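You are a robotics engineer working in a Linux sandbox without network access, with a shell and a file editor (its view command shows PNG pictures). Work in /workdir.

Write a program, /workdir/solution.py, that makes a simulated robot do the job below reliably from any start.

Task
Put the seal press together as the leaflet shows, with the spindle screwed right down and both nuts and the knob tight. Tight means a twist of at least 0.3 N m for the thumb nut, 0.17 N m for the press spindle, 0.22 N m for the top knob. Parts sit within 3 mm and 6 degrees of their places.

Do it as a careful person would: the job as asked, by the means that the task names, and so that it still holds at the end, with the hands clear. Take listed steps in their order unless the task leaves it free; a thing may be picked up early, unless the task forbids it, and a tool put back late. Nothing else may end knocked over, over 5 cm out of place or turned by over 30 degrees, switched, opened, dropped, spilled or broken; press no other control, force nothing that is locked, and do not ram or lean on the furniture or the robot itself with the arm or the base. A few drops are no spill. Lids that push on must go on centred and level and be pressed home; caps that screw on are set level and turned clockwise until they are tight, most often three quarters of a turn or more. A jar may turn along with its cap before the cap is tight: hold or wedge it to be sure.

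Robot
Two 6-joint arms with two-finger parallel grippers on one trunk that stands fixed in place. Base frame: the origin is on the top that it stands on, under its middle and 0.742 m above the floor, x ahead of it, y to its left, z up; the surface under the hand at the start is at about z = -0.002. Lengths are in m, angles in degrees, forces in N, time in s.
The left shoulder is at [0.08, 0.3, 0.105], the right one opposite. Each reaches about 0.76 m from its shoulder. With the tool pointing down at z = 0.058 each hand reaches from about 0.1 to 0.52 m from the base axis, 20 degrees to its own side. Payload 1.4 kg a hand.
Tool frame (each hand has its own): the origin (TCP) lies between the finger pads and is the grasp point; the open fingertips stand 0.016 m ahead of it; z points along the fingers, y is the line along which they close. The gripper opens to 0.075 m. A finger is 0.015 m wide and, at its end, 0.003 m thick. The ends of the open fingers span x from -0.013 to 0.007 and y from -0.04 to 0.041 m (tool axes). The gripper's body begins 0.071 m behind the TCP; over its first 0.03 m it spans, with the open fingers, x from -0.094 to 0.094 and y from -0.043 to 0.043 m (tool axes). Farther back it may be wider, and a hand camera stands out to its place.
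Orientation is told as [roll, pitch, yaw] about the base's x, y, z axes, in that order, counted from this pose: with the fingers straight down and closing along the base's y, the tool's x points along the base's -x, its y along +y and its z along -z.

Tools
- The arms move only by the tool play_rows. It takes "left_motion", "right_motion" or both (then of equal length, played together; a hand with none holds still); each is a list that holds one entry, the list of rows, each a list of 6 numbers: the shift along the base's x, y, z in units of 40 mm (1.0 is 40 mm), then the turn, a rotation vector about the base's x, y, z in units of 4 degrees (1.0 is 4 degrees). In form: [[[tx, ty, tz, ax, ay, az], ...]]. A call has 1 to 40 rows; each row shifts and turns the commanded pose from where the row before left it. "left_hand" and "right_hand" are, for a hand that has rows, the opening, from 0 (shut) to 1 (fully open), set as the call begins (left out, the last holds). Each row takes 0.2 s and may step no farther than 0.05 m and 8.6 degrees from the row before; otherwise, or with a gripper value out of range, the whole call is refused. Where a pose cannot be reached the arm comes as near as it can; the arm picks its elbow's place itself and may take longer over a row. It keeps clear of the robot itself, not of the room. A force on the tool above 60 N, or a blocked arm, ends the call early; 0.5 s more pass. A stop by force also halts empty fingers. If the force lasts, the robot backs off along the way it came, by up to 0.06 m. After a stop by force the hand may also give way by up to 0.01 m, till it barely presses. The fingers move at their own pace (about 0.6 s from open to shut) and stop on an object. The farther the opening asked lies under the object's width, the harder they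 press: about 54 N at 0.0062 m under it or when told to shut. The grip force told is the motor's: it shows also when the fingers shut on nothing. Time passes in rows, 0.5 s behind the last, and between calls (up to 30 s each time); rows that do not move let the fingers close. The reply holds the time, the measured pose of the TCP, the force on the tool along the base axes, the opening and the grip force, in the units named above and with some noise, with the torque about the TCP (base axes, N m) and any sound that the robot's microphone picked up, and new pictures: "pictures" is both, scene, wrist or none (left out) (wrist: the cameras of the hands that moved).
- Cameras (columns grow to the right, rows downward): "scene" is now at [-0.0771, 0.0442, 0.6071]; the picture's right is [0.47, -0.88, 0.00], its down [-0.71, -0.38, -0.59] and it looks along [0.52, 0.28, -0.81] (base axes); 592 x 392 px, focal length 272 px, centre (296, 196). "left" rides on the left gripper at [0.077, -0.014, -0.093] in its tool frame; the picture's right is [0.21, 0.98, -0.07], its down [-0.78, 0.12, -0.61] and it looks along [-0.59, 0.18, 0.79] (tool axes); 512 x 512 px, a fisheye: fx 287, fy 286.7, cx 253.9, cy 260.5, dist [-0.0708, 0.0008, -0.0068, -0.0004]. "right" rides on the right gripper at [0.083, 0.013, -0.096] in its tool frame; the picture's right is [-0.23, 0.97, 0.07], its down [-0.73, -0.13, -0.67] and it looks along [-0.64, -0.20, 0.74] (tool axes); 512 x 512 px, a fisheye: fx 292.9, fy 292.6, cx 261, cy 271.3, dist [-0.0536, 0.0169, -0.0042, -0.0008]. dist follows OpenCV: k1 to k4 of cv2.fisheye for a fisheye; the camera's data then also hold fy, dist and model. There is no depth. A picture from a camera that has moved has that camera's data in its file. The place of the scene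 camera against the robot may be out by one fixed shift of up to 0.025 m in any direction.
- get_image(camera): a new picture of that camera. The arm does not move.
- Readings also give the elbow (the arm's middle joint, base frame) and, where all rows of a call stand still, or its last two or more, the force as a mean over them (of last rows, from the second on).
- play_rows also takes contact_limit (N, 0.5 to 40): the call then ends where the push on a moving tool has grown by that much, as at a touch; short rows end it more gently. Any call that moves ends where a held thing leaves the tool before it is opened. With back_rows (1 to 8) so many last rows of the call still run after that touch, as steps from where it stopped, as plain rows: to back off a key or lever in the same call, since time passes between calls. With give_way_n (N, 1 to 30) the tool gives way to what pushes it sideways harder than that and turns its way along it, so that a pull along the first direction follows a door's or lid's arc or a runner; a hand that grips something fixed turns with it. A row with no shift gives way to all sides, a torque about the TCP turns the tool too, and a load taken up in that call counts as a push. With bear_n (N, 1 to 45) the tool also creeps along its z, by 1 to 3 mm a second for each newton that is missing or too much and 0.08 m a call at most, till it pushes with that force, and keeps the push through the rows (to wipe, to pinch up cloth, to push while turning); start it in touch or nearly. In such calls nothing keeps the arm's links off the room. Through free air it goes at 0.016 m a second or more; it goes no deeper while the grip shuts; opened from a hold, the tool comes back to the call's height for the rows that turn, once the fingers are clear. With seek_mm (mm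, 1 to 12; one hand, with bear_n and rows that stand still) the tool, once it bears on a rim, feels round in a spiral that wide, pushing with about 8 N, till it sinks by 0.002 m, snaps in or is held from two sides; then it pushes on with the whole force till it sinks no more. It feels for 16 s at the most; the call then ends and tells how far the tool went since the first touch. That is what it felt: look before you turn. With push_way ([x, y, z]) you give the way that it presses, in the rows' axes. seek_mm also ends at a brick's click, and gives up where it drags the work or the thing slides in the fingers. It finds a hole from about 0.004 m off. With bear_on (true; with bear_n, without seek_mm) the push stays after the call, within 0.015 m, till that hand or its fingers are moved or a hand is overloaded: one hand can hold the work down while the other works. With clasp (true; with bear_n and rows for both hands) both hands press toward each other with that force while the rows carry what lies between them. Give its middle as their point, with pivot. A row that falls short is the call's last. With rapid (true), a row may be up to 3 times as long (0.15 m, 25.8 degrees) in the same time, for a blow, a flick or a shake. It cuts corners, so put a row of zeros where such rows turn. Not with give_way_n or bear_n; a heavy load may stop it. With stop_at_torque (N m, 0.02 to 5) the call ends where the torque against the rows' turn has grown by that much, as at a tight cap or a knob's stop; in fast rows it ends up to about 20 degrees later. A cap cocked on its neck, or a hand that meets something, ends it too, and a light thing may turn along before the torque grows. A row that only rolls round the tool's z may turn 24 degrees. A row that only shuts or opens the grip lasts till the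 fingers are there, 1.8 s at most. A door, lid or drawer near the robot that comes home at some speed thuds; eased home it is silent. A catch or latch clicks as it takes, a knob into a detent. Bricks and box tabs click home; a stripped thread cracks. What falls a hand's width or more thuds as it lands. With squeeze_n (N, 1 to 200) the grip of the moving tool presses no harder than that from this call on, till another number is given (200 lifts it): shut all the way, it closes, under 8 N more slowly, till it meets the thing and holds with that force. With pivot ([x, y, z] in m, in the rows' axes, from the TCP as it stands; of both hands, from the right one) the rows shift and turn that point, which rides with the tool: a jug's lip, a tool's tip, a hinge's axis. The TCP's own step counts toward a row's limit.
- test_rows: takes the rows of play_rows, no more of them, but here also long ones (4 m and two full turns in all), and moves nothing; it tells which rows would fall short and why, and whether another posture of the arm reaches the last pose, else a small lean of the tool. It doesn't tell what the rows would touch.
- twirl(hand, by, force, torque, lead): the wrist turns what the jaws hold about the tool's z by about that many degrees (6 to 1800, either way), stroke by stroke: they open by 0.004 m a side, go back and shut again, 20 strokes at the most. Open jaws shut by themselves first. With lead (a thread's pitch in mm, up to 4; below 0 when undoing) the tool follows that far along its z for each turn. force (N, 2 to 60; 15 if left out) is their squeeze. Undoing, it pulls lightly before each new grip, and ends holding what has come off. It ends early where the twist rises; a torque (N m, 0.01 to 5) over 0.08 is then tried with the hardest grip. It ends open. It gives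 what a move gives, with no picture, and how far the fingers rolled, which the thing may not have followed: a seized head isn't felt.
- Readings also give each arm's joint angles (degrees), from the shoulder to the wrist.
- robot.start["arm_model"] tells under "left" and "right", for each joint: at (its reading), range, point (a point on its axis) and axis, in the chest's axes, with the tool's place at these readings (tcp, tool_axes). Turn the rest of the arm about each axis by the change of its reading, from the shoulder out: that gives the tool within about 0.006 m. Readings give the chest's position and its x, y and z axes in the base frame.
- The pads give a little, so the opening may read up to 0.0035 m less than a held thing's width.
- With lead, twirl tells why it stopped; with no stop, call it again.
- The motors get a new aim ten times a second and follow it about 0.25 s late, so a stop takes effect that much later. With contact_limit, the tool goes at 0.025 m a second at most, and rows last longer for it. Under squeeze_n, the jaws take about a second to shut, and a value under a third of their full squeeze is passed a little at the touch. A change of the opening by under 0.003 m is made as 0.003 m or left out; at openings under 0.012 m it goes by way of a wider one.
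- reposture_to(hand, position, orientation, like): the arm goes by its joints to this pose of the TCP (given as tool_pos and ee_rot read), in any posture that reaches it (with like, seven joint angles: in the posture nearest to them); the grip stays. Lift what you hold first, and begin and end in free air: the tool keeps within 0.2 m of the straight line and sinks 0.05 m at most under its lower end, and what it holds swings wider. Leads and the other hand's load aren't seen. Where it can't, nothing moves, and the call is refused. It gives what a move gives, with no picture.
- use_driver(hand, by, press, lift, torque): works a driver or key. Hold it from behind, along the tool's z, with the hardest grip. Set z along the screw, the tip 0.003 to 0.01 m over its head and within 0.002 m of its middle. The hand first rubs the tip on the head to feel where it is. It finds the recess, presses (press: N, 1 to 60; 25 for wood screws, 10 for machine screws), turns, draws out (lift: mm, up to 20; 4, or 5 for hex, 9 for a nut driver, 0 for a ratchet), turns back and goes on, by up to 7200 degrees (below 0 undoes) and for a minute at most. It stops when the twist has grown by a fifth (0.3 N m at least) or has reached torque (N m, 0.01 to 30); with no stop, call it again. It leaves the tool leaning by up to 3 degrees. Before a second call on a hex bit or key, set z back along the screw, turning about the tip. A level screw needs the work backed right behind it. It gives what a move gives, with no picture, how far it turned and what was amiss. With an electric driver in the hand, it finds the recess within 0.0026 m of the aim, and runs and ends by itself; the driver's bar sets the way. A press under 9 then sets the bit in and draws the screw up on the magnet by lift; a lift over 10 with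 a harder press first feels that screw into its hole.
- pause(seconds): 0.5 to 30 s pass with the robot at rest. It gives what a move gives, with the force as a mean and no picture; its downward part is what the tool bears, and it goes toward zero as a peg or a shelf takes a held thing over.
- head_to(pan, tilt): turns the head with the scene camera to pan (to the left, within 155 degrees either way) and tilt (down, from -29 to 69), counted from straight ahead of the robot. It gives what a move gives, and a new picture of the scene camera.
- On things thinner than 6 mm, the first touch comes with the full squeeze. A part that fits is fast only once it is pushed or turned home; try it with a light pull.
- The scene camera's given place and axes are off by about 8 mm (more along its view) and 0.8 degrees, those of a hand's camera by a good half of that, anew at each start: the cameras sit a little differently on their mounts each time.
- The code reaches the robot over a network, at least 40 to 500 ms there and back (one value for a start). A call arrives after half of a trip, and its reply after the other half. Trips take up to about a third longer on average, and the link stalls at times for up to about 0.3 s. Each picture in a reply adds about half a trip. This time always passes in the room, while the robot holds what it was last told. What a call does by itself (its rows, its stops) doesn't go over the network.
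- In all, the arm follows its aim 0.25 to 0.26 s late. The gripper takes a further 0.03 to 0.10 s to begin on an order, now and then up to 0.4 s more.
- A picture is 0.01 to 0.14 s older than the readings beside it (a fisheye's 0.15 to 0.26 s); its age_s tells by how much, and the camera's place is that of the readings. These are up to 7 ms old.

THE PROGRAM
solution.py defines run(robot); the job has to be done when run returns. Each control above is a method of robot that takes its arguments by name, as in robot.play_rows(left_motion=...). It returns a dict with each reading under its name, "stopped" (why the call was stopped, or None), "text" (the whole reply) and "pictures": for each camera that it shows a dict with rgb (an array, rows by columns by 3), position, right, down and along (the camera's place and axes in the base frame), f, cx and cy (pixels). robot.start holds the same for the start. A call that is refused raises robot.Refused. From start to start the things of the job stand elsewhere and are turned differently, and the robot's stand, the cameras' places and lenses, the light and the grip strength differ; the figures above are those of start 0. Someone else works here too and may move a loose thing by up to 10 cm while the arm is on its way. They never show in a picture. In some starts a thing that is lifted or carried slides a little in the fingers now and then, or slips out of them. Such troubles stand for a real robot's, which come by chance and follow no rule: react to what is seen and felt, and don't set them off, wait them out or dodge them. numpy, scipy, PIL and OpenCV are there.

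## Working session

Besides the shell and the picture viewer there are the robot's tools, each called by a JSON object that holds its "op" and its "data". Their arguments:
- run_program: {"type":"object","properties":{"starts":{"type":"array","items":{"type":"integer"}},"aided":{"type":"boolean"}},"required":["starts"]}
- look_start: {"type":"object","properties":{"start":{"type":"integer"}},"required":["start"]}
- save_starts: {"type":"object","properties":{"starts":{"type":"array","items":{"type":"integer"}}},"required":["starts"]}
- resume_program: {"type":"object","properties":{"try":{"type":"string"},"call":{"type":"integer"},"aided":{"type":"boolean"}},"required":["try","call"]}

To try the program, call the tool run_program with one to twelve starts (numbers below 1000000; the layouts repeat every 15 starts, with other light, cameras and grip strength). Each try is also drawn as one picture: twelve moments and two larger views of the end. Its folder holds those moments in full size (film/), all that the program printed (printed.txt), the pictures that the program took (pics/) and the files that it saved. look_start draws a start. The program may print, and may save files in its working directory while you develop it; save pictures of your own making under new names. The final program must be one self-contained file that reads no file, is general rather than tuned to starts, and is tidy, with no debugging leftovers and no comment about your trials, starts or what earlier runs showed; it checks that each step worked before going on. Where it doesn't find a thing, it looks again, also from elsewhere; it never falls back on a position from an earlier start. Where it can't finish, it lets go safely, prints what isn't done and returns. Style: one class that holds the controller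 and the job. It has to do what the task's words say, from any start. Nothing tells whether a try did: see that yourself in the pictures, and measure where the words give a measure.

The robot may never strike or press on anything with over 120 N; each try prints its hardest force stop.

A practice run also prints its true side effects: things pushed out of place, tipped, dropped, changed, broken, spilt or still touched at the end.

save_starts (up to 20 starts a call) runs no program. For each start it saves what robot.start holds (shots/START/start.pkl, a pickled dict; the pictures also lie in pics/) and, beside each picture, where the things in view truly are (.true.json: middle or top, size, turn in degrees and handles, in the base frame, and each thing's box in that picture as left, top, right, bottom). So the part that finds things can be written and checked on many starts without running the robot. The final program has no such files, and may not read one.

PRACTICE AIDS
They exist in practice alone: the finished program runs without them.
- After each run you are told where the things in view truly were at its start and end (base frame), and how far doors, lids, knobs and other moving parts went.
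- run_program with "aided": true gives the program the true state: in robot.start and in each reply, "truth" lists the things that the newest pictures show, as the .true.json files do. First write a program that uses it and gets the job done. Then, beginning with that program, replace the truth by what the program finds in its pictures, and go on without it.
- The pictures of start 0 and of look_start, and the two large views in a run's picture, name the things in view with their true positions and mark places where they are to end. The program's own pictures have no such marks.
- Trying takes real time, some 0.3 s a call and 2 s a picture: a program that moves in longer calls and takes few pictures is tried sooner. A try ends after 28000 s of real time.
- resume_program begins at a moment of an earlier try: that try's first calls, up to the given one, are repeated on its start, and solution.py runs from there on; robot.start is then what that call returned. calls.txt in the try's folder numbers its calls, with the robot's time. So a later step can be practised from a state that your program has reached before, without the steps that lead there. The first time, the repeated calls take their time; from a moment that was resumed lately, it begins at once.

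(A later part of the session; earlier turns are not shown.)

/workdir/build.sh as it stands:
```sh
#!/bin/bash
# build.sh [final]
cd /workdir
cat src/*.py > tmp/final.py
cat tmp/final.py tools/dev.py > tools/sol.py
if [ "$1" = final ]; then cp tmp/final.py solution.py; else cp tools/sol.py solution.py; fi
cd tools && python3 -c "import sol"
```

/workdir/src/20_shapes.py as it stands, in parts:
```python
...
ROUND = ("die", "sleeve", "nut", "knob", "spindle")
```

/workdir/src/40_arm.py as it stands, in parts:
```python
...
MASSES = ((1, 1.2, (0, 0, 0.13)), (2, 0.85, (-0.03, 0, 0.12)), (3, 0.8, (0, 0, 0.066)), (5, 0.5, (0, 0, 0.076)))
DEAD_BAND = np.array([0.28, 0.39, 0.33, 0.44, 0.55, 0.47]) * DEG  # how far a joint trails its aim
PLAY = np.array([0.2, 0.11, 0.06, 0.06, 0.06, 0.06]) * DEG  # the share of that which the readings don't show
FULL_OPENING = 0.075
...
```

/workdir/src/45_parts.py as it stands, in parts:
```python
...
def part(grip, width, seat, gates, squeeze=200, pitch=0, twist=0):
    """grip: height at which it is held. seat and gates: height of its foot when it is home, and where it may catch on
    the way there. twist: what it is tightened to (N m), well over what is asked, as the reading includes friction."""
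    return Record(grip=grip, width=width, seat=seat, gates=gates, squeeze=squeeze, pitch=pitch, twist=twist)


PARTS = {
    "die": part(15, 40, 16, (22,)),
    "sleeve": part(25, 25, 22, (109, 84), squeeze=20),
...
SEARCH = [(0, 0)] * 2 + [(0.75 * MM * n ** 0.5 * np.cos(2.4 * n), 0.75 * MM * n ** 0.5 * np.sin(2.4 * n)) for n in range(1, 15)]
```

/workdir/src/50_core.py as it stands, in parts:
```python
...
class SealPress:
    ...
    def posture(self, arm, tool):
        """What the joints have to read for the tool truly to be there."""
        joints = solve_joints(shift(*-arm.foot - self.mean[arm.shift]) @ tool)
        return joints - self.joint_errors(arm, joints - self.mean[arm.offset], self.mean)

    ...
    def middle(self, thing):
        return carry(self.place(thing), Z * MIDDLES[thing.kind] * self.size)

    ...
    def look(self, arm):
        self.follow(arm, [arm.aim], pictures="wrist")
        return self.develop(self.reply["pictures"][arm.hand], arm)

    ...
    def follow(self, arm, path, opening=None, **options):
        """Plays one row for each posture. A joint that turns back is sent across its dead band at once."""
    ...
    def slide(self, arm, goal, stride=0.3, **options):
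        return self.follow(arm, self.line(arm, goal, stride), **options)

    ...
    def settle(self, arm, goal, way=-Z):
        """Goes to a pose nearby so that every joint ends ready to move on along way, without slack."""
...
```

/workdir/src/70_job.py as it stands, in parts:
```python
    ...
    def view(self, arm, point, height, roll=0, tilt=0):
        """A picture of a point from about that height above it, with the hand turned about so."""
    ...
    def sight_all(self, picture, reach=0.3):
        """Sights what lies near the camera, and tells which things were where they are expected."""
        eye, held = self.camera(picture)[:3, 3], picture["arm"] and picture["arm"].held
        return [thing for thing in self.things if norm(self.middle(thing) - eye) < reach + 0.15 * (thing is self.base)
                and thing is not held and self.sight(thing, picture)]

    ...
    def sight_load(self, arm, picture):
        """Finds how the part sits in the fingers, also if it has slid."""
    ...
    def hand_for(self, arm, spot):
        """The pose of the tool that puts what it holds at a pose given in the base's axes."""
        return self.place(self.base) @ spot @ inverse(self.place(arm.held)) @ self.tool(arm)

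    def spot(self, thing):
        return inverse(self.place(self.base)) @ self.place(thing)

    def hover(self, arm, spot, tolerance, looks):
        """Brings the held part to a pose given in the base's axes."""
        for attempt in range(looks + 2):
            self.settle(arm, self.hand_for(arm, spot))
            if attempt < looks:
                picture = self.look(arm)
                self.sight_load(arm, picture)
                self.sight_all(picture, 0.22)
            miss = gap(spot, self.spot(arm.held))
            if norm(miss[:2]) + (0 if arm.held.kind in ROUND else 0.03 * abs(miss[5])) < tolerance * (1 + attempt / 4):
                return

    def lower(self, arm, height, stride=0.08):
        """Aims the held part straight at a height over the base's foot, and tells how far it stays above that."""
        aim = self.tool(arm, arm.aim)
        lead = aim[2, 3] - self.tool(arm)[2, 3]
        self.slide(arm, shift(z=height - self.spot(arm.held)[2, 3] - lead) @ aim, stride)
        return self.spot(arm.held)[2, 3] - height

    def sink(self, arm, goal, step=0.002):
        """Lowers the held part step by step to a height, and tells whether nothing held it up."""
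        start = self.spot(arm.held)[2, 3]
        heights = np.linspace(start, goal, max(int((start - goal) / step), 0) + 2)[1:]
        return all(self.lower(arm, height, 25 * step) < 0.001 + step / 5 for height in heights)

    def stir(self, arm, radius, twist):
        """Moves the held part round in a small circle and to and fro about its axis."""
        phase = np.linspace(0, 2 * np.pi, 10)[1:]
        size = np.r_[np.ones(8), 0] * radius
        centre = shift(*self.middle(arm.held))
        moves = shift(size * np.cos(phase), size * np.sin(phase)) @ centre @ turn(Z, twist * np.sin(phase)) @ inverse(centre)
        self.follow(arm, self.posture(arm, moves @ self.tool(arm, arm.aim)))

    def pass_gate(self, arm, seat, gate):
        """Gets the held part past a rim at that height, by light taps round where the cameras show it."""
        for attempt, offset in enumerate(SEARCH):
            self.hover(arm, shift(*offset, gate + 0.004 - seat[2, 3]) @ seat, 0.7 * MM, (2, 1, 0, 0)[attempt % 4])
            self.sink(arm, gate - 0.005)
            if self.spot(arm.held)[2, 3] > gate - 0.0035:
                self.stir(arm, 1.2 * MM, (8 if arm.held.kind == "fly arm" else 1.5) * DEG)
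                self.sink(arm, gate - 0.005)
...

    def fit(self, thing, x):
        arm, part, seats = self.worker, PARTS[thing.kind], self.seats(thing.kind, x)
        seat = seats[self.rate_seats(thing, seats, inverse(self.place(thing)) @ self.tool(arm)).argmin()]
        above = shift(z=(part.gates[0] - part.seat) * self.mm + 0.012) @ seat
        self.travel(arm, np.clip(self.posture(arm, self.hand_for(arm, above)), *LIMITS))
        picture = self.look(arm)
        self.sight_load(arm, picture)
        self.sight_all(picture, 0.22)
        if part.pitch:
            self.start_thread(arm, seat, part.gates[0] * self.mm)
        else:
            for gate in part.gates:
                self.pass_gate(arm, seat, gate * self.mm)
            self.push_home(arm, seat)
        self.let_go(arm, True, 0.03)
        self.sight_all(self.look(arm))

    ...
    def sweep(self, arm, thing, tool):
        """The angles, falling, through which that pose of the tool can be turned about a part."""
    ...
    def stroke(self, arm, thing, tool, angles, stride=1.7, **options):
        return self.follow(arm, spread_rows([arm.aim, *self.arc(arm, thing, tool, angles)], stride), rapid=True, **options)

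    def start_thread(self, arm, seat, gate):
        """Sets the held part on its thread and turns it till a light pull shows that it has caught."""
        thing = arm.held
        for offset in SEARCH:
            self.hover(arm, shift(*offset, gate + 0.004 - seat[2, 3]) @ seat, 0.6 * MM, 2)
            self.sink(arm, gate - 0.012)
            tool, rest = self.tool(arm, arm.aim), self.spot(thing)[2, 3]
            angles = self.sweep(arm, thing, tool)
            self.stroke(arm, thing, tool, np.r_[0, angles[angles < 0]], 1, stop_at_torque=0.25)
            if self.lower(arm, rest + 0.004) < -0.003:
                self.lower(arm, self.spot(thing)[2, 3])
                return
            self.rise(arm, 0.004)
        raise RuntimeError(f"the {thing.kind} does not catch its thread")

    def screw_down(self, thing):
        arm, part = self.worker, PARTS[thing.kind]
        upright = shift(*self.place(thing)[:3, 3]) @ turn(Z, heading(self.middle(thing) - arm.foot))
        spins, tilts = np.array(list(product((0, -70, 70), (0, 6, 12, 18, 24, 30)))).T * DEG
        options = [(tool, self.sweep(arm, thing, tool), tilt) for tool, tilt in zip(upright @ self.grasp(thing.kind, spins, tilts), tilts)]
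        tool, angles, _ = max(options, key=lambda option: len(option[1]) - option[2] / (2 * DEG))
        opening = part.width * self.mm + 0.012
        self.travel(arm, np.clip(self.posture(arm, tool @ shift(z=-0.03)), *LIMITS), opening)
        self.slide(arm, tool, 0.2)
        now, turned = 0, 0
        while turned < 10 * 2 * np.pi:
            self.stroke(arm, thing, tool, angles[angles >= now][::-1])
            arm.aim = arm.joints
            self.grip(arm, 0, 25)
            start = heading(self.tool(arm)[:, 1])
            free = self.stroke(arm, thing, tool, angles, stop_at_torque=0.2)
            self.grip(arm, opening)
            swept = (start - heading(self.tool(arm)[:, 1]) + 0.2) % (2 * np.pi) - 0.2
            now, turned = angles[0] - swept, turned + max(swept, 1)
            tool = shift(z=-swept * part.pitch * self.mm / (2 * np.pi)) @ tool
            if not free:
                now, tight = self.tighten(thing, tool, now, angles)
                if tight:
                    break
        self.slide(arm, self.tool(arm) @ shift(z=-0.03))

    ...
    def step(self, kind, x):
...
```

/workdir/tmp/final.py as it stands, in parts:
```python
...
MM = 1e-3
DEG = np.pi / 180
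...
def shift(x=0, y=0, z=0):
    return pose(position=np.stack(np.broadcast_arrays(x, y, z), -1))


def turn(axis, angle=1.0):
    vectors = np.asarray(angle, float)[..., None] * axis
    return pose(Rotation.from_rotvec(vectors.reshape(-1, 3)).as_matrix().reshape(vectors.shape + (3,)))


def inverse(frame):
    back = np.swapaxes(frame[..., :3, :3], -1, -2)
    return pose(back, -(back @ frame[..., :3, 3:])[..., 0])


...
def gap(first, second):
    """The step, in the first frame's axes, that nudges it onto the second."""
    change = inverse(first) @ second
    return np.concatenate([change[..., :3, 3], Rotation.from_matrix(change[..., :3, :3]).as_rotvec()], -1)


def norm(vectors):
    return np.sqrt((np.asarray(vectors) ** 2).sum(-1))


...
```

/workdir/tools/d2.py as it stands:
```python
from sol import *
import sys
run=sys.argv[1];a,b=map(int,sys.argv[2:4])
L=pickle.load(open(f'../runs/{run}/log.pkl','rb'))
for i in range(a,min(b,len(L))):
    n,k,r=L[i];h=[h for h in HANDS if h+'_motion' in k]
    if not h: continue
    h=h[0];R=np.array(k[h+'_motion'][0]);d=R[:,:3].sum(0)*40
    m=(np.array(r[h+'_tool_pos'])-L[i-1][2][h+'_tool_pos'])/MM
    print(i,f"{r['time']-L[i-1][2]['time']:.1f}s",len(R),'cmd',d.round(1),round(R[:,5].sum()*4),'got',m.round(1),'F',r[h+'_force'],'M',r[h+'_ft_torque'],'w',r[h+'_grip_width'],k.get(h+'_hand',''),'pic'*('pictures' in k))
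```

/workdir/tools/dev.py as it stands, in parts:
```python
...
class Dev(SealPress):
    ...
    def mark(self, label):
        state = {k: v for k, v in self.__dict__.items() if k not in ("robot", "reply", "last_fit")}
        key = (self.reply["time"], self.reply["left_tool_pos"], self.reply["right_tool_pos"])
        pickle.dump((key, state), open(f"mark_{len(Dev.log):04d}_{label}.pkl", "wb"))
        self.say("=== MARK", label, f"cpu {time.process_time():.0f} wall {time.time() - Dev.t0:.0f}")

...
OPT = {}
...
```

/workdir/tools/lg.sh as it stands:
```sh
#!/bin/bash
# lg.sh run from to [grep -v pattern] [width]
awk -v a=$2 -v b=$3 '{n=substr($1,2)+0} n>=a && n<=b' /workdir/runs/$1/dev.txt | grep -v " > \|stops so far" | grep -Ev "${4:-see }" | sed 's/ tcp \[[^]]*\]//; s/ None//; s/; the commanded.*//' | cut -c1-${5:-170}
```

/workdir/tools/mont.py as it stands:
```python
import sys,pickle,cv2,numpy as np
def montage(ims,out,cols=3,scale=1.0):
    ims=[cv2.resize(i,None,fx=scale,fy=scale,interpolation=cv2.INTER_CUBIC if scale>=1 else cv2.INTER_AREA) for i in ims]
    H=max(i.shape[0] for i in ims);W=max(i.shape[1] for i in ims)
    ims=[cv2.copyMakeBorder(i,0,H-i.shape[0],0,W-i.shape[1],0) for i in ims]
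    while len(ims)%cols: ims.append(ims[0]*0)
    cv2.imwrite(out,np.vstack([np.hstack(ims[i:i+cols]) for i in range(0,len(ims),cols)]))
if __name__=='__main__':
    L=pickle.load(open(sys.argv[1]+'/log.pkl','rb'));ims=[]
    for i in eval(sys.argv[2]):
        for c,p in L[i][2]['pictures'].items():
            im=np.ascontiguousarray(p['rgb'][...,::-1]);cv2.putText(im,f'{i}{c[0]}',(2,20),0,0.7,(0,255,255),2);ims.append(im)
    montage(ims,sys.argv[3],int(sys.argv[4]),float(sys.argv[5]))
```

```bash
cd /workdir && python3 - <<'E'
import re
p='src/40_arm.py';s=open(p).read()
s=s.replace("DEAD_BAND = np.array([0.28, 0.39, 0.33, 0.44, 0.55, 0.47])","DEAD_BAND = np.array([0.17, 0.29, 0.16, 0.52, 0.47, 0.58])").replace("PLAY = np.array([0.2, 0.11, 0.06, 0.06, 0.06, 0.06])","PLAY = np.array([0.11, 0.05, 0.02, 0.04, 0.04, 0.04])")
open(p,'w').write(s)
p='src/70_job.py';s=open(p).read()
a=s.index("    def hover(");b=s.index("    def fit(self")
s=s[:a]+'''    def hover(self, arm, spot, tolerance, looks):
        """Brings the held part to a pose given in the base's axes."""
        for attempt in range(looks + 2):
            self.settle(arm, self.hand_for(arm, spot))
            if attempt < looks:
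                picture = self.look(arm)
                self.sight_load(arm, picture)
                self.sight_all(picture, 0.22)
            miss = gap(spot, self.spot(arm.held))
            if norm(miss[:2]) + (0 if arm.held.kind in ROUND else 0.03 * abs(miss[5])) < tolerance * (1 + attempt / 4):
                break
        arm.friction = self.reply[arm.hand + "_force"][2]

    def push(self, arm):
        """How hard the hand presses down, beyond what it read in free air."""
        return self.reply[arm.hand + "_force"][2] - arm.friction

    def lower(self, arm, height, stride=0.08):
        """Aims the held part straight at a height over the base's foot, and tells how far it stays above that."""
        aim = self.tool(arm, arm.aim)
        lead = aim[2, 3] - self.tool(arm)[2, 3]
        self.slide(arm, shift(z=height - self.spot(arm.held)[2, 3] - lead) @ aim, stride)
        return self.spot(arm.held)[2, 3] - height

    def sink(self, arm, goal, step=0.002):
        """Lowers the held part step by step to a height, and tells whether nothing held it up."""
        start = self.spot(arm.held)[2, 3]
        heights = np.linspace(start, goal, max(int((start - goal) / step), 0) + 2)[1:]
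        return all(self.lower(arm, height, 25 * step) < 0.003 and self.push(arm) < 6 for height in heights)

    def stir(self, arm, radius, twist):
        """Moves the held part round in a small circle and to and fro about its axis."""
        phase = np.linspace(0, 2 * np.pi, 10)[1:]
        size = np.r_[np.ones(8), 0] * radius
        centre = shift(*self.middle(arm.held))
        moves = shift(size * np.cos(phase), size * np.sin(phase)) @ centre @ turn(Z, twist * np.sin(phase)) @ inverse(centre)
        self.follow(arm, self.posture(arm, moves @ self.tool(arm, arm.aim)))

    def pass_gate(self, arm, seat, gate):
        """Gets the held part past a rim at that height, by light taps round where the cameras show it."""
        for attempt, offset in enumerate(SEARCH):
            self.hover(arm, shift(*offset, gate + 0.004 - seat[2, 3]) @ seat, 0.7 * MM, (2, 1, 0, 0)[attempt % 4])
            self.sink(arm, gate - 0.005)
            if self.spot(arm.held)[2, 3] > gate - 0.003:
                self.stir(arm, 0.8 * MM, (8 if arm.held.kind == "fly arm" else 1) * DEG)
                self.sink(arm, gate - 0.005)
            if self.spot(arm.held)[2, 3] < gate - 0.003:
                return
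            self.lower(arm, gate + 0.004)
            arm.aim = arm.joints
        raise RuntimeError(f"the {arm.held.kind} does not go on")

    def push_home(self, arm, seat):
        for _ in range(4):
            if self.sink(arm, seat[2, 3] + 0.003, 0.006):
                self.sink(arm, seat[2, 3] - 0.005)
            if self.spot(arm.held)[2, 3] < seat[2, 3] + 0.002:
                return
            self.stir(arm, 0.8 * MM, 1 * DEG)

'''+s[b:]
a=s.index("    def start_thread(");b=s.index("    def screw_down(")
s=s[:a]+'''    def is_fast(self, arm):
        """Pulls lightly on the held part."""
        rest = self.spot(arm.held)[2, 3]
        for lift in np.arange(1, 8, 1.5) * MM:
            self.lower(arm, rest + lift)
            if self.push(arm) < -12:
                self.lower(arm, rest)
                return True
        return False

    def start_thread(self, arm, seat, gate):
        """Sets the held part on its thread and turns it till a light pull shows that it has caught."""
        thing = arm.held
        for offset in SEARCH:
            self.hover(arm, shift(*offset, gate + 0.004 - seat[2, 3]) @ seat, 0.7 * MM, 2)
            self.sink(arm, seat[2, 3])
            tool = self.tool(arm, arm.aim)
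            angles = self.sweep(arm, thing, tool)
            self.stroke(arm, thing, tool, np.r_[0, angles[angles < 0]], 1, stop_at_torque=0.25)
            if self.is_fast(arm):
                return
            self.lower(arm, gate + 0.004)
            arm.aim = arm.joints
        raise RuntimeError(f"the {thing.kind} does not catch its thread")

'''+s[b:]
open(p,'w').write(s)
p='src/45_parts.py';s=open(p).read()
s=s.replace('"die": part(15,','"die": part(16,')
open(p,'w').write(s)
E
cat > tools/opt.py <<'E'
def experiment(job):
    job.step("spindle", 0); job.done.append(("spindle",0))
    job.mark("square")
    sp=[t for t in job.things if t.kind=="spindle"][0]
    for roll,tilt in ((0,15),(-50,15),(50,15),(0,45),(-90,15)):
        job.sight_all(job.view(job.worker, job.middle(sp), 0.06, roll*DEG, tilt*DEG))
OPT.update(cheat=True, experiment=experiment, trace="take hover sink lower is_fast stir pass_gate push_home start_thread stroke tighten let_go")
E
./build.sh; grep -c . runs/012_start5/calls.txt; sed -n 427,429p runs/012_start5/calls.txt | cut -c1-100
```

```text
640
427 861.9 s play_rows
428 865.0 s play_rows
429 866.0 s play_rows
```

{"op": "resume_program", "data": {"try": "012_start5", "call": 427, "aided": true}}

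```text
start 5: the program ran to its end; ended at 1079 s after 89 calls; force stops 0; side effects: none; picture: runs/013_start5/film.png
truly, at the start (base frame, m): counter die middle [0.387, -0.062, 0.003], turned 96.0 degrees; spring sleeve middle [0.611, -0.351, 0.011], turned 87.0 degrees; spring sleeve middle [0.348, 0.103, 0.011], turned 4.0 degrees; die plate middle [0.212, -0.172, 0.011], turned -55.0 degrees; press bridge middle [0.235, 0.207, 0.005], turned 44.0 degrees; fly arm middle [0.516, -0.134, 0.008], turned -43.0 degrees; thumb nut middle [0.408, -0.155, 0.002], turned -49.0 degrees; thumb nut middle [0.353, -0.292, 0.002], turned -6.0 degrees; press spindle middle [0.446, -0.263, 0.033], turned 62.0 degrees; top knob middle [0.239, 0.016, 0.008], turned 142.0 degrees; spindle block middle [0.446, -0.263, 0.012], turned -39.0 degrees; leaflet middle [0.54, 0.13, 0.121], turned -52.0 degrees
truly, at the end (base frame, m): counter die middle [0.31, -0.13, 0.019], turned 129.0 degrees; spring sleeve middle [0.271, -0.083, 0.033], turned 144.0 degrees; spring sleeve middle [0.348, -0.179, 0.033], turned -166.0 degrees; die plate middle [0.311, -0.131, 0.053], turned 129.0 degrees; press bridge middle [0.311, -0.131, 0.088], turned -52.0 degrees; fly arm middle [0.516, -0.134, 0.008], turned -43.0 degrees; thumb nut middle [0.349, -0.178, 0.103], turned -122.0 degrees; thumb nut middle [0.272, -0.083, 0.103], turned -26.0 degrees; press spindle middle [0.311, -0.131, 0.104], turned 4.0 degrees; top knob middle [0.239, 0.016, 0.008], turned 142.0 degrees; spindle block middle [0.447, -0.263, 0.012], turned -39.0 degrees; leaflet middle [0.54, 0.13, 0.121], turned -52.0 degrees
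```

```bash
cd /workdir && tools/lg.sh 013_start5 0 100 "see |lower" 190; cd tools; python3 d2.py 013_start5 17 34
```

```text
[0 862s] resumed /workdir/runs/012_start5/mark_0427_spindle.pkl 0.00041231056256177786
[0 862s] === MARK spindle cpu 1 wall 0
[0 862s] k 0.9886 table [-2.74] base [311.56 -130.72 -2.74] 128.88
[0 862s] right off [0.55 -0.34 -0.67 2.43 -1.19 -0.14] shift [11.58 -0.17 0.57] give [0.07 0.2 0.29 1.11] play [-0.1 -0.05 -0.05 -0. 0. -0. ] mount [1.98 -1.17 0.01 0.07 -0.26 -0.03]
[12 882s] < take w 29.6 F [-6.4 -1.0 -3.4] M [0.02 -0.01 0.05] part [-190.9 -22.6 45.2] tilt [0.5 0.1] yaw -67.7 [0.447 -0.263 0.073] yaw 62.0 tilt 0
[18 894s]  < hover w 29.6 F [-0.5 0.3 -1.2] M [-0.06 -0.03 -0.06] part [-0.8 -0. 109.9] tilt [-0.3 0.3] yaw 14.2 [0.311 -0.131 0.136] yaw 144.0 tilt 0
[30 908s]  < sink False w 29.6 F [4.8 2.3 5.2] M [-0.11 0.49 -0.08] part [-0.4 -0.4 88.4] tilt [-0.3 0.6] yaw 14.7 [0.311 -0.131 0.114] yaw 144.0 tilt 0
[31 915s]  < stroke True w 29.8 F [1.1 -1.5 4.4] M [0.13 -0.22 0.1] part [0.2 -0.5 86.9] tilt [0.3 0.2] yaw -154.1 [0.311 -0.131 0.114] yaw -24.0 tilt 0
[34 919s]  < is_fast True w 29.6 F [3.4 1.8 0.5] M [-0.26 0.53 0.1] part [-1.5 -0.3 87.7] tilt [0.5 -0.4] yaw -155.3 [0.311 -0.131 0.114] yaw -25.0 tilt 0
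[34 919s] < start_thread w 29.6 F [3.4 1.8 0.5] M [-0.26 0.53 0.1] part [-1.5 -0.3 87.7] tilt [0.5 -0.4] yaw -155.3 [0.311 -0.131 0.114] yaw -25.0 tilt 0
[36 922s] < let_go w 41.6 F [-3.4 -2.2 -2.6] M [0.04 -0.05 -0.05]
[40 934s] < stroke True w 41.6 F [1.6 3.1 1.7] M [-0.03 0.02 -0.02] [0.311 -0.131 0.114] yaw -25.0 tilt 0
[42 942s] < stroke True w 30.1 F [2.8 2.1 1.3] M [0.05 -0.17 0.07] [0.311 -0.131 0.112] yaw 99.0 tilt 0
[44 948s] < stroke True w 43.0 F [-0.3 0.2 -1.5] M [0.03 0.05 -0.05] [0.311 -0.131 0.112] yaw 98.0 tilt 0
[46 957s] < stroke True w 30.1 F [1.7 -0.6 4.0] M [-0.14 -0.14 0.07] [0.311 -0.131 0.111] yaw -141.0 tilt 0
[48 963s] < stroke True w 43.0 F [2.5 2.5 1.6] M [-0.06 0.02 -0.04] [0.311 -0.131 0.111] yaw -142.0 tilt 0
[50 971s] < stroke True w 30.1 F [1.9 0.4 2.8] M [0.06 -0.24 0.1] [0.311 -0.131 0.11] yaw -21.0 tilt 0
[52 978s] < stroke True w 43.0 F [1.2 1.7 1.6] M [0.05 0.07 -0.03] [0.311 -0.131 0.11] yaw -21.0 tilt 0
[54 986s] < stroke True w 30.2 F [3.2 2.1 2.3] M [-0.09 -0.08 0.07] [0.311 -0.131 0.108] yaw 102.0 tilt 0
[56 993s] < stroke True w 43.0 F [2.1 2.3 1.1] M [-0.06 0.05 -0.02] [0.311 -0.131 0.108] yaw 101.0 tilt 0
[58 1000s] < stroke True w 30.2 F [1.4 0.0 1.6] M [0.06 -0.22 0.08] [0.311 -0.131 0.107] yaw -136.0 tilt 0
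[60 1007s] < stroke True w 42.2 F [-1.3 0.7 -1.0] M [0.05 0.04 -0.07] [0.311 -0.131 0.107] yaw -138.0 tilt 0
[62 1015s] < stroke True w 30.2 F [2.0 0.3 1.7] M [0.03 -0.27 0.04] [0.311 -0.131 0.106] yaw -16.0 tilt 0
[64 1021s] < stroke True w 42.2 F [1.2 2.7 1.7] M [-0.06 -0.01 -0.03] [0.311 -0.131 0.106] yaw -18.0 tilt 0
[66 1030s] < stroke True w 30.2 F [0.9 0.2 2.4] M [0.01 -0.21 0.06] [0.311 -0.131 0.105] yaw 104.0 tilt 0
[68 1037s] < stroke True w 43.2 F [1.6 1.4 1.8] M [-0.04 0.06 -0.06] [0.311 -0.131 0.105] yaw 103.0 tilt 0
[70 1043s]  STOPPED play_rows stopped in row 10 (right hand): the torque grew by the amount asked
[70 1043s] < stroke False w 30.1 F [2.3 2.4 1.7] M [-0.02 -0.05 -0.35] [0.311 -0.131 0.104] yaw 7.0 tilt 0
[72 1045s]  < stroke True w 43.0 F [3.1 2.1 4.5] M [0.05 -0.06 -0.07] [0.311 -0.131 0.104] yaw 7.0 tilt 0
[77 1052s] < tighten (0.1745,True) w 42.9 F [-3.7 -0.9 1.6] M [-0.01 -0.01 0.07] [0.311 -0.131 0.104] yaw 4.0 tilt 0
[79 1054s] === MARK square cpu 3 wall 226
[89 1078s] === MARK end cpu 4 wall 246
17 2.0s 4 cmd [-0.9  1.5  0.5] 0 got [-0.9  0.4 -0.4] F [0.5, 0.5, -2.9] M [-0.05, 0.01, -0.05] w 0.0296  
18 1.1s 1 cmd [0. 0. 0.] 0 got [-0.1  0.2  0. ] F [-0.5, 0.3, -1.2] M [-0.06, -0.03, -0.06] w 0.0296  pic
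19 1.4s 1 cmd [-0. -0. -2.] 0 got [ 0.5  0.5 -0.8] F [3.1, 2.6, 1.2] M [-0.02, 0.01, -0.07] w 0.0296  
20 1.2s 1 cmd [-0. -0. -2.] 0 got [-0.2  0.1 -2.4] F [3.6, 3.3, 0.9] M [-0.04, 0.02, -0.03] w 0.0296  
21 1.1s 1 cmd [-0. -0. -2.] 0 got [-0.1 -0.5 -2.2] F [2.5, 3.0, 0.1] M [-0.07, -0.01, -0.03] w 0.0296  
22 1.1s 1 cmd [-0. -0. -2.] 0 got [-0.4  0.3 -1.8] F [3.9, 2.4, -0.1] M [-0.06, 0.01, -0.04] w 0.0296  
23 1.0s 1 cmd [-0. -0. -2.] 0 got [ 0.  -0.6 -2.3] F [2.4, 2.0, -0.6] M [-0.04, 0.02, -0.05] w 0.0296  
24 1.2s 1 cmd [-0. -0. -2.] 0 got [ 0.4  0.4 -1.2] F [2.6, 1.3, 0.1] M [-0.08, -0.05, -0.07] w 0.0296  
25 1.1s 1 cmd [-0. -0. -2.] 0 got [-0.2 -0.3 -2.5] F [4.0, 3.2, 0.5] M [-0.03, -0.03, -0.03] w 0.0296  
26 1.2s 1 cmd [-0. -0. -2.] 0 got [-0.1  0.2 -1.9] F [3.9, 1.6, -0.3] M [-0.08, -0.01, -0.03] w 0.0296  
27 1.1s 1 cmd [-0. -0. -2.] 0 got [ 0.6  0.8 -1.4] F [2.1, 2.6, 0.0] M [-0.03, -0.02, -0.05] w 0.0296  
28 1.1s 1 cmd [-0. -0. -2.] 0 got [-0.5 -0.7 -3.3] F [3.6, 2.8, -1.2] M [-0.07, 0.0, -0.05] w 0.0296  
29 1.1s 1 cmd [-0. -0. -2.] 0 got [ 0.1  0.1 -1.4] F [4.1, 1.9, -0.6] M [0.08, 0.12, 0.0] w 0.0296  
30 1.2s 1 cmd [-0. -0. -2.] 0 got [-0.1  0.  -0.4] F [4.8, 2.3, 5.2] M [-0.11, 0.49, -0.08] w 0.0296  
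31 7.2s 25 cmd [ 4.7 -3.   1.8] -171 got [ 2.4 -2.2  1.8] F [1.1, -1.5, 4.4] M [0.13, -0.22, 0.1] w 0.0298  
32 1.3s 2 cmd [-2.7 -1.4  4.5] 0 got [ 0.8 -0.9  0.9] F [-3.8, -0.2, -12.8] M [0.33, -0.29, 0.04] w 0.0296  
33 1.1s 1 cmd [-0. -0.  1.] 0 got [-0.2  0.1  0.1] F [-3.7, -1.2, -14.9] M [0.26, -0.19, 0.04] w 0.0296  
```

```bash
cd /workdir && tools/lg.sh 013_start5 78 100 "lower" 190; cd tools; python3 d2.py 013_start5 70 80; cat show.py; python3 show.py 013_start5 "[79,81,83,85,87,89]" 1 - 3 0
```

```text
[79 1054s] see base OK sc 0.93 sh 1.00 len 566 d 0.25 chi 1 [-0.6 0.2 0.1 -0.5 -0. 0.1]
[79 1054s] see sleeve no sc 0.88 sh 1.00 len 23 d 0.24 chi -1 [0.3 0.2 0.1 0. -0.1 -0.] err [1.3 -0.3 3.3] true [0.271 -0.083 0.033] yaw 144.0 tilt 0
[79 1054s] see sleeve no sc 0.96 sh 1.00 len 19 d 0.24 chi -1 [0.3 0.3 -0.1 0. -0.1 -0.1] err [1.4 0.2 3.1] true [0.348 -0.179 0.033] yaw -166.0 tilt 0
[79 1054s] see plate OK sc 0.96 sh 1.00 len 276 d 0.21 chi 5 [-0.4 0.2 0. -0.7 0. 0.1] err [0.6 -0.3 2.] true [0.311 -0.131 0.053] yaw 129.0 tilt 0
[79 1054s] see bridge OK sc 0.87 sh 0.93 len 439 d 0.18 chi 2 [0.2 0. -0.1 -0.3 0. -0.2] err [1. -0.4 3.5] true [0.311 -0.131 0.088] yaw -52.0 tilt 0
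[79 1054s] see nut OK sc 0.81 sh 1.00 len 154 d 0.18 chi 0 [-0.5 -0.3 -0.6 0.1 -0.1 0.] err [1.3 -0.5 2.] true [0.349 -0.178 0.103] yaw -122.0 tilt 0
[79 1054s] see nut OK sc 0.82 sh 1.00 len 159 d 0.17 chi 1 [0.5 -0.1 -0.5 0.1 0.2 -0.] err [1.3 -0.1 2.3] true [0.272 -0.083 0.103] yaw -26.0 tilt 0
[79 1054s] see spindle OK sc 0.71 sh 1.00 len 312 d 0.18 chi 1 [-0.2 -0.8 0.4 0. -0. -0.] err [1.7 -0.2 2.1] true [0.311 -0.131 0.104] yaw 4.0 tilt 0
[79 1054s] see knob OK sc 0.96 sh 1.00 len 94 d 0.31 chi 0 [0. 0.2 0.3 0.1 0. -0.3] err [0.8 -0.2 2.6] true [0.239 0.016 0.008] yaw 142.0 tilt 0
[79 1054s] === MARK square cpu 3 wall 226
[81 1058s] see base OK sc 0.97 sh 1.00 len 579 d 0.27 chi 2 [-0.8 -0.1 0.2 -0.2 -0. -0.2]
[81 1058s] see sleeve no sc 0.91 sh 1.00 len 30 d 0.25 chi -1 [0.1 -0.2 0.2 -0.1 -0. 0.] err [1.3 -0.3 3.3] true [0.271 -0.083 0.033] yaw 144.0 tilt 0
[81 1058s] see sleeve no sc 0.97 sh 1.00 len 27 d 0.26 chi -1 [-0. -0.1 0. 0. 0. 0.] err [1.4 0.2 3.1] true [0.348 -0.179 0.033] yaw -166.0 tilt 0
[81 1058s] see plate OK sc 0.97 sh 1.00 len 268 d 0.23 chi 1 [-0.3 -0.1 0. -0.7 0. 0.1] err [0.6 -0.3 2.] true [0.311 -0.131 0.053] yaw 129.0 tilt 0
[81 1058s] see bridge OK sc 0.87 sh 1.00 len 444 d 0.19 chi 1 [0.1 0. -0.1 -0.2 0.1 -0.2] err [1. -0.4 3.5] true [0.311 -0.131 0.088] yaw -52.0 tilt 0
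[81 1058s] see nut OK sc 0.90 sh 1.00 len 134 d 0.20 chi 1 [-0.4 -0.1 -0.3 0. -0.1 -0.] err [1.4 -0.5 2.] true [0.349 -0.178 0.103] yaw -122.0 tilt 0
[81 1058s] see nut OK sc 0.86 sh 1.00 len 148 d 0.18 chi 1 [0.3 -0.2 -0.6 0.1 0.1 -0.] err [1.3 -0.1 2.3] true [0.272 -0.083 0.103] yaw -26.0 tilt 0
[81 1058s] see spindle OK sc 0.71 sh 1.00 len 273 d 0.20 chi 1 [-0.3 -0.8 -0.8 -0. 0.2 0.] err [1.8 -0.2 2.1] true [0.311 -0.131 0.104] yaw 4.0 tilt 0
[81 1058s] see knob OK sc 0.94 sh 1.00 len 95 d 0.32 chi 0 [-0.1 -0.1 0.2 0. 0. 0.2] err [0.8 -0.2 2.7] true [0.239 0.016 0.008] yaw 142.0 tilt 0
[83 1062s] see base OK sc 0.97 sh 1.00 len 571 d 0.27 chi 1 [0.2 0.3 -0.2 -0.1 -0.1 -0.1]
[83 1062s] see die no sc 0.66 sh 1.00 len 5 d 0.26 chi -1 [-0.1 0.4 0.2 0.1 -0. 0.] err [0.9 -0.5 3.3] true [0.31 -0.13 0.019] yaw 129.0 tilt 0
[83 1062s] see plate OK sc 0.85 sh 1.00 len 215 d 0.24 chi 27 [-0.3 -0.8 0.4 -0.1 -0.1 -0.8] err [0.6 -0.3 2.1] true [0.311 -0.131 0.053] yaw 129.0 tilt 0
[83 1062s] see bridge OK sc 0.84 sh 0.96 len 399 d 0.20 chi 3 [-0.2 -0.5 0.4 -0.2 -0. -0.1] err [1. -0.4 3.5] true [0.311 -0.131 0.088] yaw -52.0 tilt 0
[83 1062s] see nut OK sc 0.89 sh 0.77 len 94 d 0.22 chi 0 [-0. 0.1 -0.2 0. -0. -0.] err [1.3 -0.5 2.] true [0.349 -0.178 0.103] yaw -122.0 tilt 0
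[83 1062s] see nut OK sc 0.73 sh 1.00 len 167 d 0.17 chi 3 [0.1 -0.4 -1.8 0. -0. 0.] err [1.2 -0.1 2.2] true [0.272 -0.083 0.103] yaw -26.0 tilt 0
[83 1062s] see spindle OK sc 0.66 sh 1.00 len 278 d 0.20 chi 2 [-0.5 0.4 -0.3 0.1 0. -0.] err [1.4 -0.4 2.7] true [0.311 -0.131 0.104] yaw 4.0 tilt 0
[83 1062s] see knob OK sc 0.71 sh 0.54 len 56 d 0.29 chi 0 [-0.2 0.2 -0. 0.1 0. 0.1] err [0.8 -0.2 2.7] true [0.239 0.016 0.008] yaw 142.0 tilt 0
[85 1068s] see base OK sc 0.93 sh 1.00 len 590 d 0.27 chi 1 [-0.2 -0.5 -0. -0.4 -0.2 0.1]
[85 1068s] see die no sc 0.94 sh 1.00 len 8 d 0.25 chi -1 [0.4 0.4 0.2 -0.1 0.1 -0.] err [0.9 -0.5 3.3] true [0.31 -0.13 0.019] yaw 129.0 tilt 0
[85 1068s] see sleeve no sc 0.90 sh 1.00 len 19 d 0.27 chi -1 [0.3 0.5 0.1 0.1 -0. 0.] err [1.3 -0.3 3.3] true [0.271 -0.083 0.033] yaw 144.0 tilt 0
[85 1068s] see sleeve no sc 1.00 sh 1.00 len 19 d 0.24 chi -1 [0.2 0.2 -0.1 0. -0. -0.] err [1.4 0.2 3.1] true [0.348 -0.179 0.033] yaw -166.0 tilt 0
[85 1068s] see plate OK sc 0.92 sh 1.00 len 255 d 0.23 chi 5 [0. 0.5 0.2 -0.3 0.1 0.2] err [0.6 -0.3 2.] true [0.311 -0.131 0.053] yaw 129.0 tilt 0
[85 1068s] see bridge OK sc 0.90 sh 1.00 len 437 d 0.19 chi 1 [0.3 -0. 0. 0. 0. -0.] err [1.1 -0.4 3.5] true [0.311 -0.131 0.088] yaw -52.0 tilt 0
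[85 1068s] see nut OK sc 0.86 sh 1.00 len 159 d 0.17 chi 1 [-0.2 -0.6 -1.1 0.2 -0.2 0.] err [1.4 -0.5 1.9] true [0.349 -0.178 0.103] yaw -122.0 tilt 0
[85 1068s] see nut OK sc 0.72 sh 0.75 len 98 d 0.20 chi 0 [0.1 0.1 -0.1 0.1 -0.1 0.] err [1.2 -0.1 2.2] true [0.272 -0.083 0.103] yaw -26.0 tilt 0
[85 1068s] see spindle OK sc 0.61 sh 1.00 len 279 d 0.20 chi 1 [0.8 -0.5 -0.9 -0.1 -0.3 0.] err [1.3 -0.4 2.8] true [0.311 -0.131 0.104] yaw 4.0 tilt 0
[85 1068s] see block OK sc 0.92 sh 0.96 len 240 d 0.31 chi 17 [0.7 1.1 0.8 -0.2 0.2 -0.3] err [-0.1 -0.2 2.3] true [0.447 -0.263 0.012] yaw -39.0 tilt 0
[87 1073s] see base OK sc 0.95 sh 0.60 len 450 d 0.23 chi 2 [-0.5 0.8 -0.5 0.1 -0.2 -0.1]
[87 1073s] see die no sc 0.80 sh 1.00 len 14 d 0.21 chi -1 [-0.4 0.4 0.2 0. -0.1 0.1] err [0.9 -0.5 3.3] true [0.31 -0.13 0.019] yaw 129.0 tilt 0
[87 1073s] see sleeve OK sc 0.93 sh 1.00 len 60 d 0.21 chi 1 [-0.1 -0.5 0.3 -0.3 -0. -0.1] err [1.3 -0.3 3.4] true [0.271 -0.083 0.033] yaw 144.0 tilt 0
[87 1073s] see sleeve OK sc 0.95 sh 1.00 len 56 d 0.22 chi 0 [-0. 0.1 -0. -0.1 0. 0.1] err [1.4 0.2 3.1] true [0.348 -0.179 0.033] yaw -166.0 tilt 0
[87 1073s] see plate OK sc 0.94 sh 1.00 len 453 d 0.19 chi 3 [-0.2 0.1 0.6 -1.2 0.1 -0.1] err [0.7 -0.3 2.] true [0.311 -0.131 0.053] yaw 129.0 tilt 0
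[87 1073s] see bridge OK sc 0.65 sh 1.00 len 554 d 0.16 chi 2 [0.1 0. -0.1 -0.4 -0.1 -0.3] err [1.1 -0.4 3.5] true [0.311 -0.131 0.088] yaw -52.0 tilt 0
[87 1073s] see nut OK sc 0.92 sh 1.00 len 115 d 0.17 chi 3 [-0.1 0.7 0.1 -0.1 0. -0.] err [1.4 -0.5 1.9] true [0.349 -0.178 0.103] yaw -122.0 tilt 0
[87 1073s] see nut OK sc 0.91 sh 1.00 len 164 d 0.15 chi 1 [0.1 0.4 0.3 -0.2 -0.1 0.] err [1.3 -0. 2.1] true [0.272 -0.083 0.103] yaw -26.0 tilt 0
[87 1073s] see spindle OK sc 0.63 sh 1.00 len 311 d 0.17 chi 2 [-0.2 -0.2 -0.2 -0.1 -0.1 0.] err [1.4 -0.4 2.6] true [0.311 -0.131 0.104] yaw 4.0 tilt 0
[87 1073s] see knob OK sc 0.94 sh 1.00 len 106 d 0.28 chi 2 [-0.1 -0.3 0.5 -0. -0. -0.5] err [0.8 -0.2 2.7] true [0.239 0.016 0.008] yaw 142.0 tilt 0
[89 1078s] see base OK sc 0.93 sh 1.00 len 652 d 0.29 chi 1 [-0.5 -0.5 0.9 -0.4 -0.3 -0.]
[89 1078s] see plate OK sc 0.95 sh 1.00 len 221 d 0.25 chi 2 [0.4 0. 0.1 -0. -0. -0.2] err [0.7 -0.3 2.] true [0.311 -0.131 0.053] yaw 129.0 tilt 0
[89 1078s] see bridge OK sc 0.86 sh 0.98 len 416 d 0.21 chi 9 [-0.8 0.1 1.1 -0.3 0.2 -0.1] err [1.1 -0.3 3.5] true [0.311 -0.131 0.088] yaw -52.0 tilt 0
[89 1078s] see nut OK sc 0.86 sh 0.67 len 78 d 0.23 chi 0 [-0. -0.1 -0.2 -0. -0. 0.] err [1.4 -0.5 1.9] true [0.349 -0.178 0.103] yaw -122.0 tilt 0
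[89 1078s] see nut OK sc 0.59 sh 1.00 len 154 d 0.18 chi 2 [-0.3 0.1 -0.8 0. 0. 0.] err [1.2 -0.1 2.1] true [0.272 -0.083 0.103] yaw -26.0 tilt 0
[89 1078s] see spindle OK sc 0.64 sh 1.00 len 261 d 0.22 chi 2 [0.1 0.1 -1.1 0.3 -0.1 -0.] err [1.4 -0.4 2.5] true [0.311 -0.131 0.104] yaw 4.0 tilt 0
[89 1078s] see knob OK sc 0.72 sh 0.60 len 58 d 0.30 chi 1 [-0.6 0.1 -0.5 0. -0. 0.1] err [0.9 -0.2 2.7] true [0.239 0.016 0.008] yaw 142.0 tilt 0
[89 1078s] === MARK end cpu 4 wall 246
70 4.4s 21 cmd [ 4.8 -3.7 -0.6] -240 got [ 1.4 -0.4 -2.8] F [2.3, 2.4, 1.7] M [-0.02, -0.05, -0.35] w 0.0301  
71 1.3s 1 cmd [0. 0. 0.] 0 got [ 0.2 -0.8  0.1] F [1.1, 0.4, 0.7] M [0.03, -0.02, -0.03] w 0.043 0.5685148625235544 
72 1.3s 2 cmd [ 0.5 -1.  -0.3] 7 got [-1.3 -1.5 -0.4] F [3.1, 2.1, 4.5] M [0.05, -0.06, -0.07] w 0.043  
73 1.6s 1 cmd [0. 0. 0.] 0 got [-0.2 -0.2  0.2] F [1.5, 1.5, 0.3] M [0.0, 0.04, -0.12] w 0.0301 0.0 
74 1.2s 2 cmd [ 2.5  1.5 -1.7] -9 got [ 0.7 -1.1 -0.6] F [-4.5, -1.4, 0.9] M [-0.01, 0.01, 0.54] w 0.0301  
75 1.2s 1 cmd [-2.5 -0.7  0.3] -5 got [0.5 1.  0.4] F [-1.3, 0.3, 3.9] M [-0.05, 0.0, 0.42] w 0.0301  
76 1.1s 1 cmd [-1.  -0.9  0.2] -5 got [ 0.4  0.3 -0.1] F [-2.0, 2.2, 4.9] M [-0.15, -0.11, 0.65] w 0.0301  
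77 1.1s 1 cmd [0. 0. 0.] 0 got [-0.6  1.7  0. ] F [-3.7, -0.9, 1.6] M [-0.01, -0.01, 0.07] w 0.0429 0.5746666666666667 
78 1.8s 4 cmd [-1.6  1.4 30.3] 2 got [ 0.5 -0.1 28.3] F [-4.1, -2.7, -1.9] M [-0.03, -0.05, -0.05] w 0.0429  
79 1.1s 1 cmd [0. 0. 0.] 0 got [-0.7 -1.   0.3] F [-3.9, -2.4, -2.3] M [0.01, -0.04, -0.04] w 0.0429  pic
# show.py run "[ids]" [zoom=1] [crop x,y,w,h or -] [cols] [overlay=1]
import sys,pickle,cv2,numpy as np,glob
from mont import montage
def load(run):
    L=pickle.load(open(glob.glob(f'/workdir/runs/{run}*/log.pkl')[0] if not glob.glob(f'/workdir/runs/{run}/log.pkl') else f'/workdir/runs/{run}/log.pkl','rb'))
    return L
def rgb(p):
    if 'rgb' not in p:p['rgb']=cv2.imdecode(p['png'],1)
    return p['rgb']
def draw(r,c,z=1,box=None,overlay=True):
    p=r['pictures'][c];im=np.ascontiguousarray(rgb(p)[...,::-1]);x,y,w,h=box or (0,0,im.shape[1],im.shape[0])
    im=cv2.resize(im[y:y+h,x:x+w],None,fx=z,fy=z,interpolation=cv2.INTER_CUBIC);im=(255*(im/255.)**0.75).astype(np.uint8)
    for f in r.get('fits',[]) if overlay else []:
        if f['camera']!=c:continue
        for uv,s in zip(f['pixels'],f['support']):
            u,v=((uv-[x,y]+.5)*z-.5).round().astype(int);cv2.circle(im,(int(u),int(v)),int(z>1.5),(0,255,0) if s>.5 and f['ok'] else (0,255,255) if s>.5 else (255,0,255),-1)
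    return im
if __name__=='__main__':
    a=sys.argv+[None]*6;L=load(a[1]);ims=[]
    for i in eval(a[2]):
        for c in L[i][2]['pictures']:
            im=draw(L[i][2],c,float(a[3] or 1),eval(a[4]) if a[4] and a[4]!='-' else None,a[6]!='0');cv2.putText(im,f'{i}{c[0]}',(2,20),0,0.7,(0,255,255),2);ims.append(im)
    montage(ims,'/workdir/tmp/a.png',int(a[5] or 3))
```

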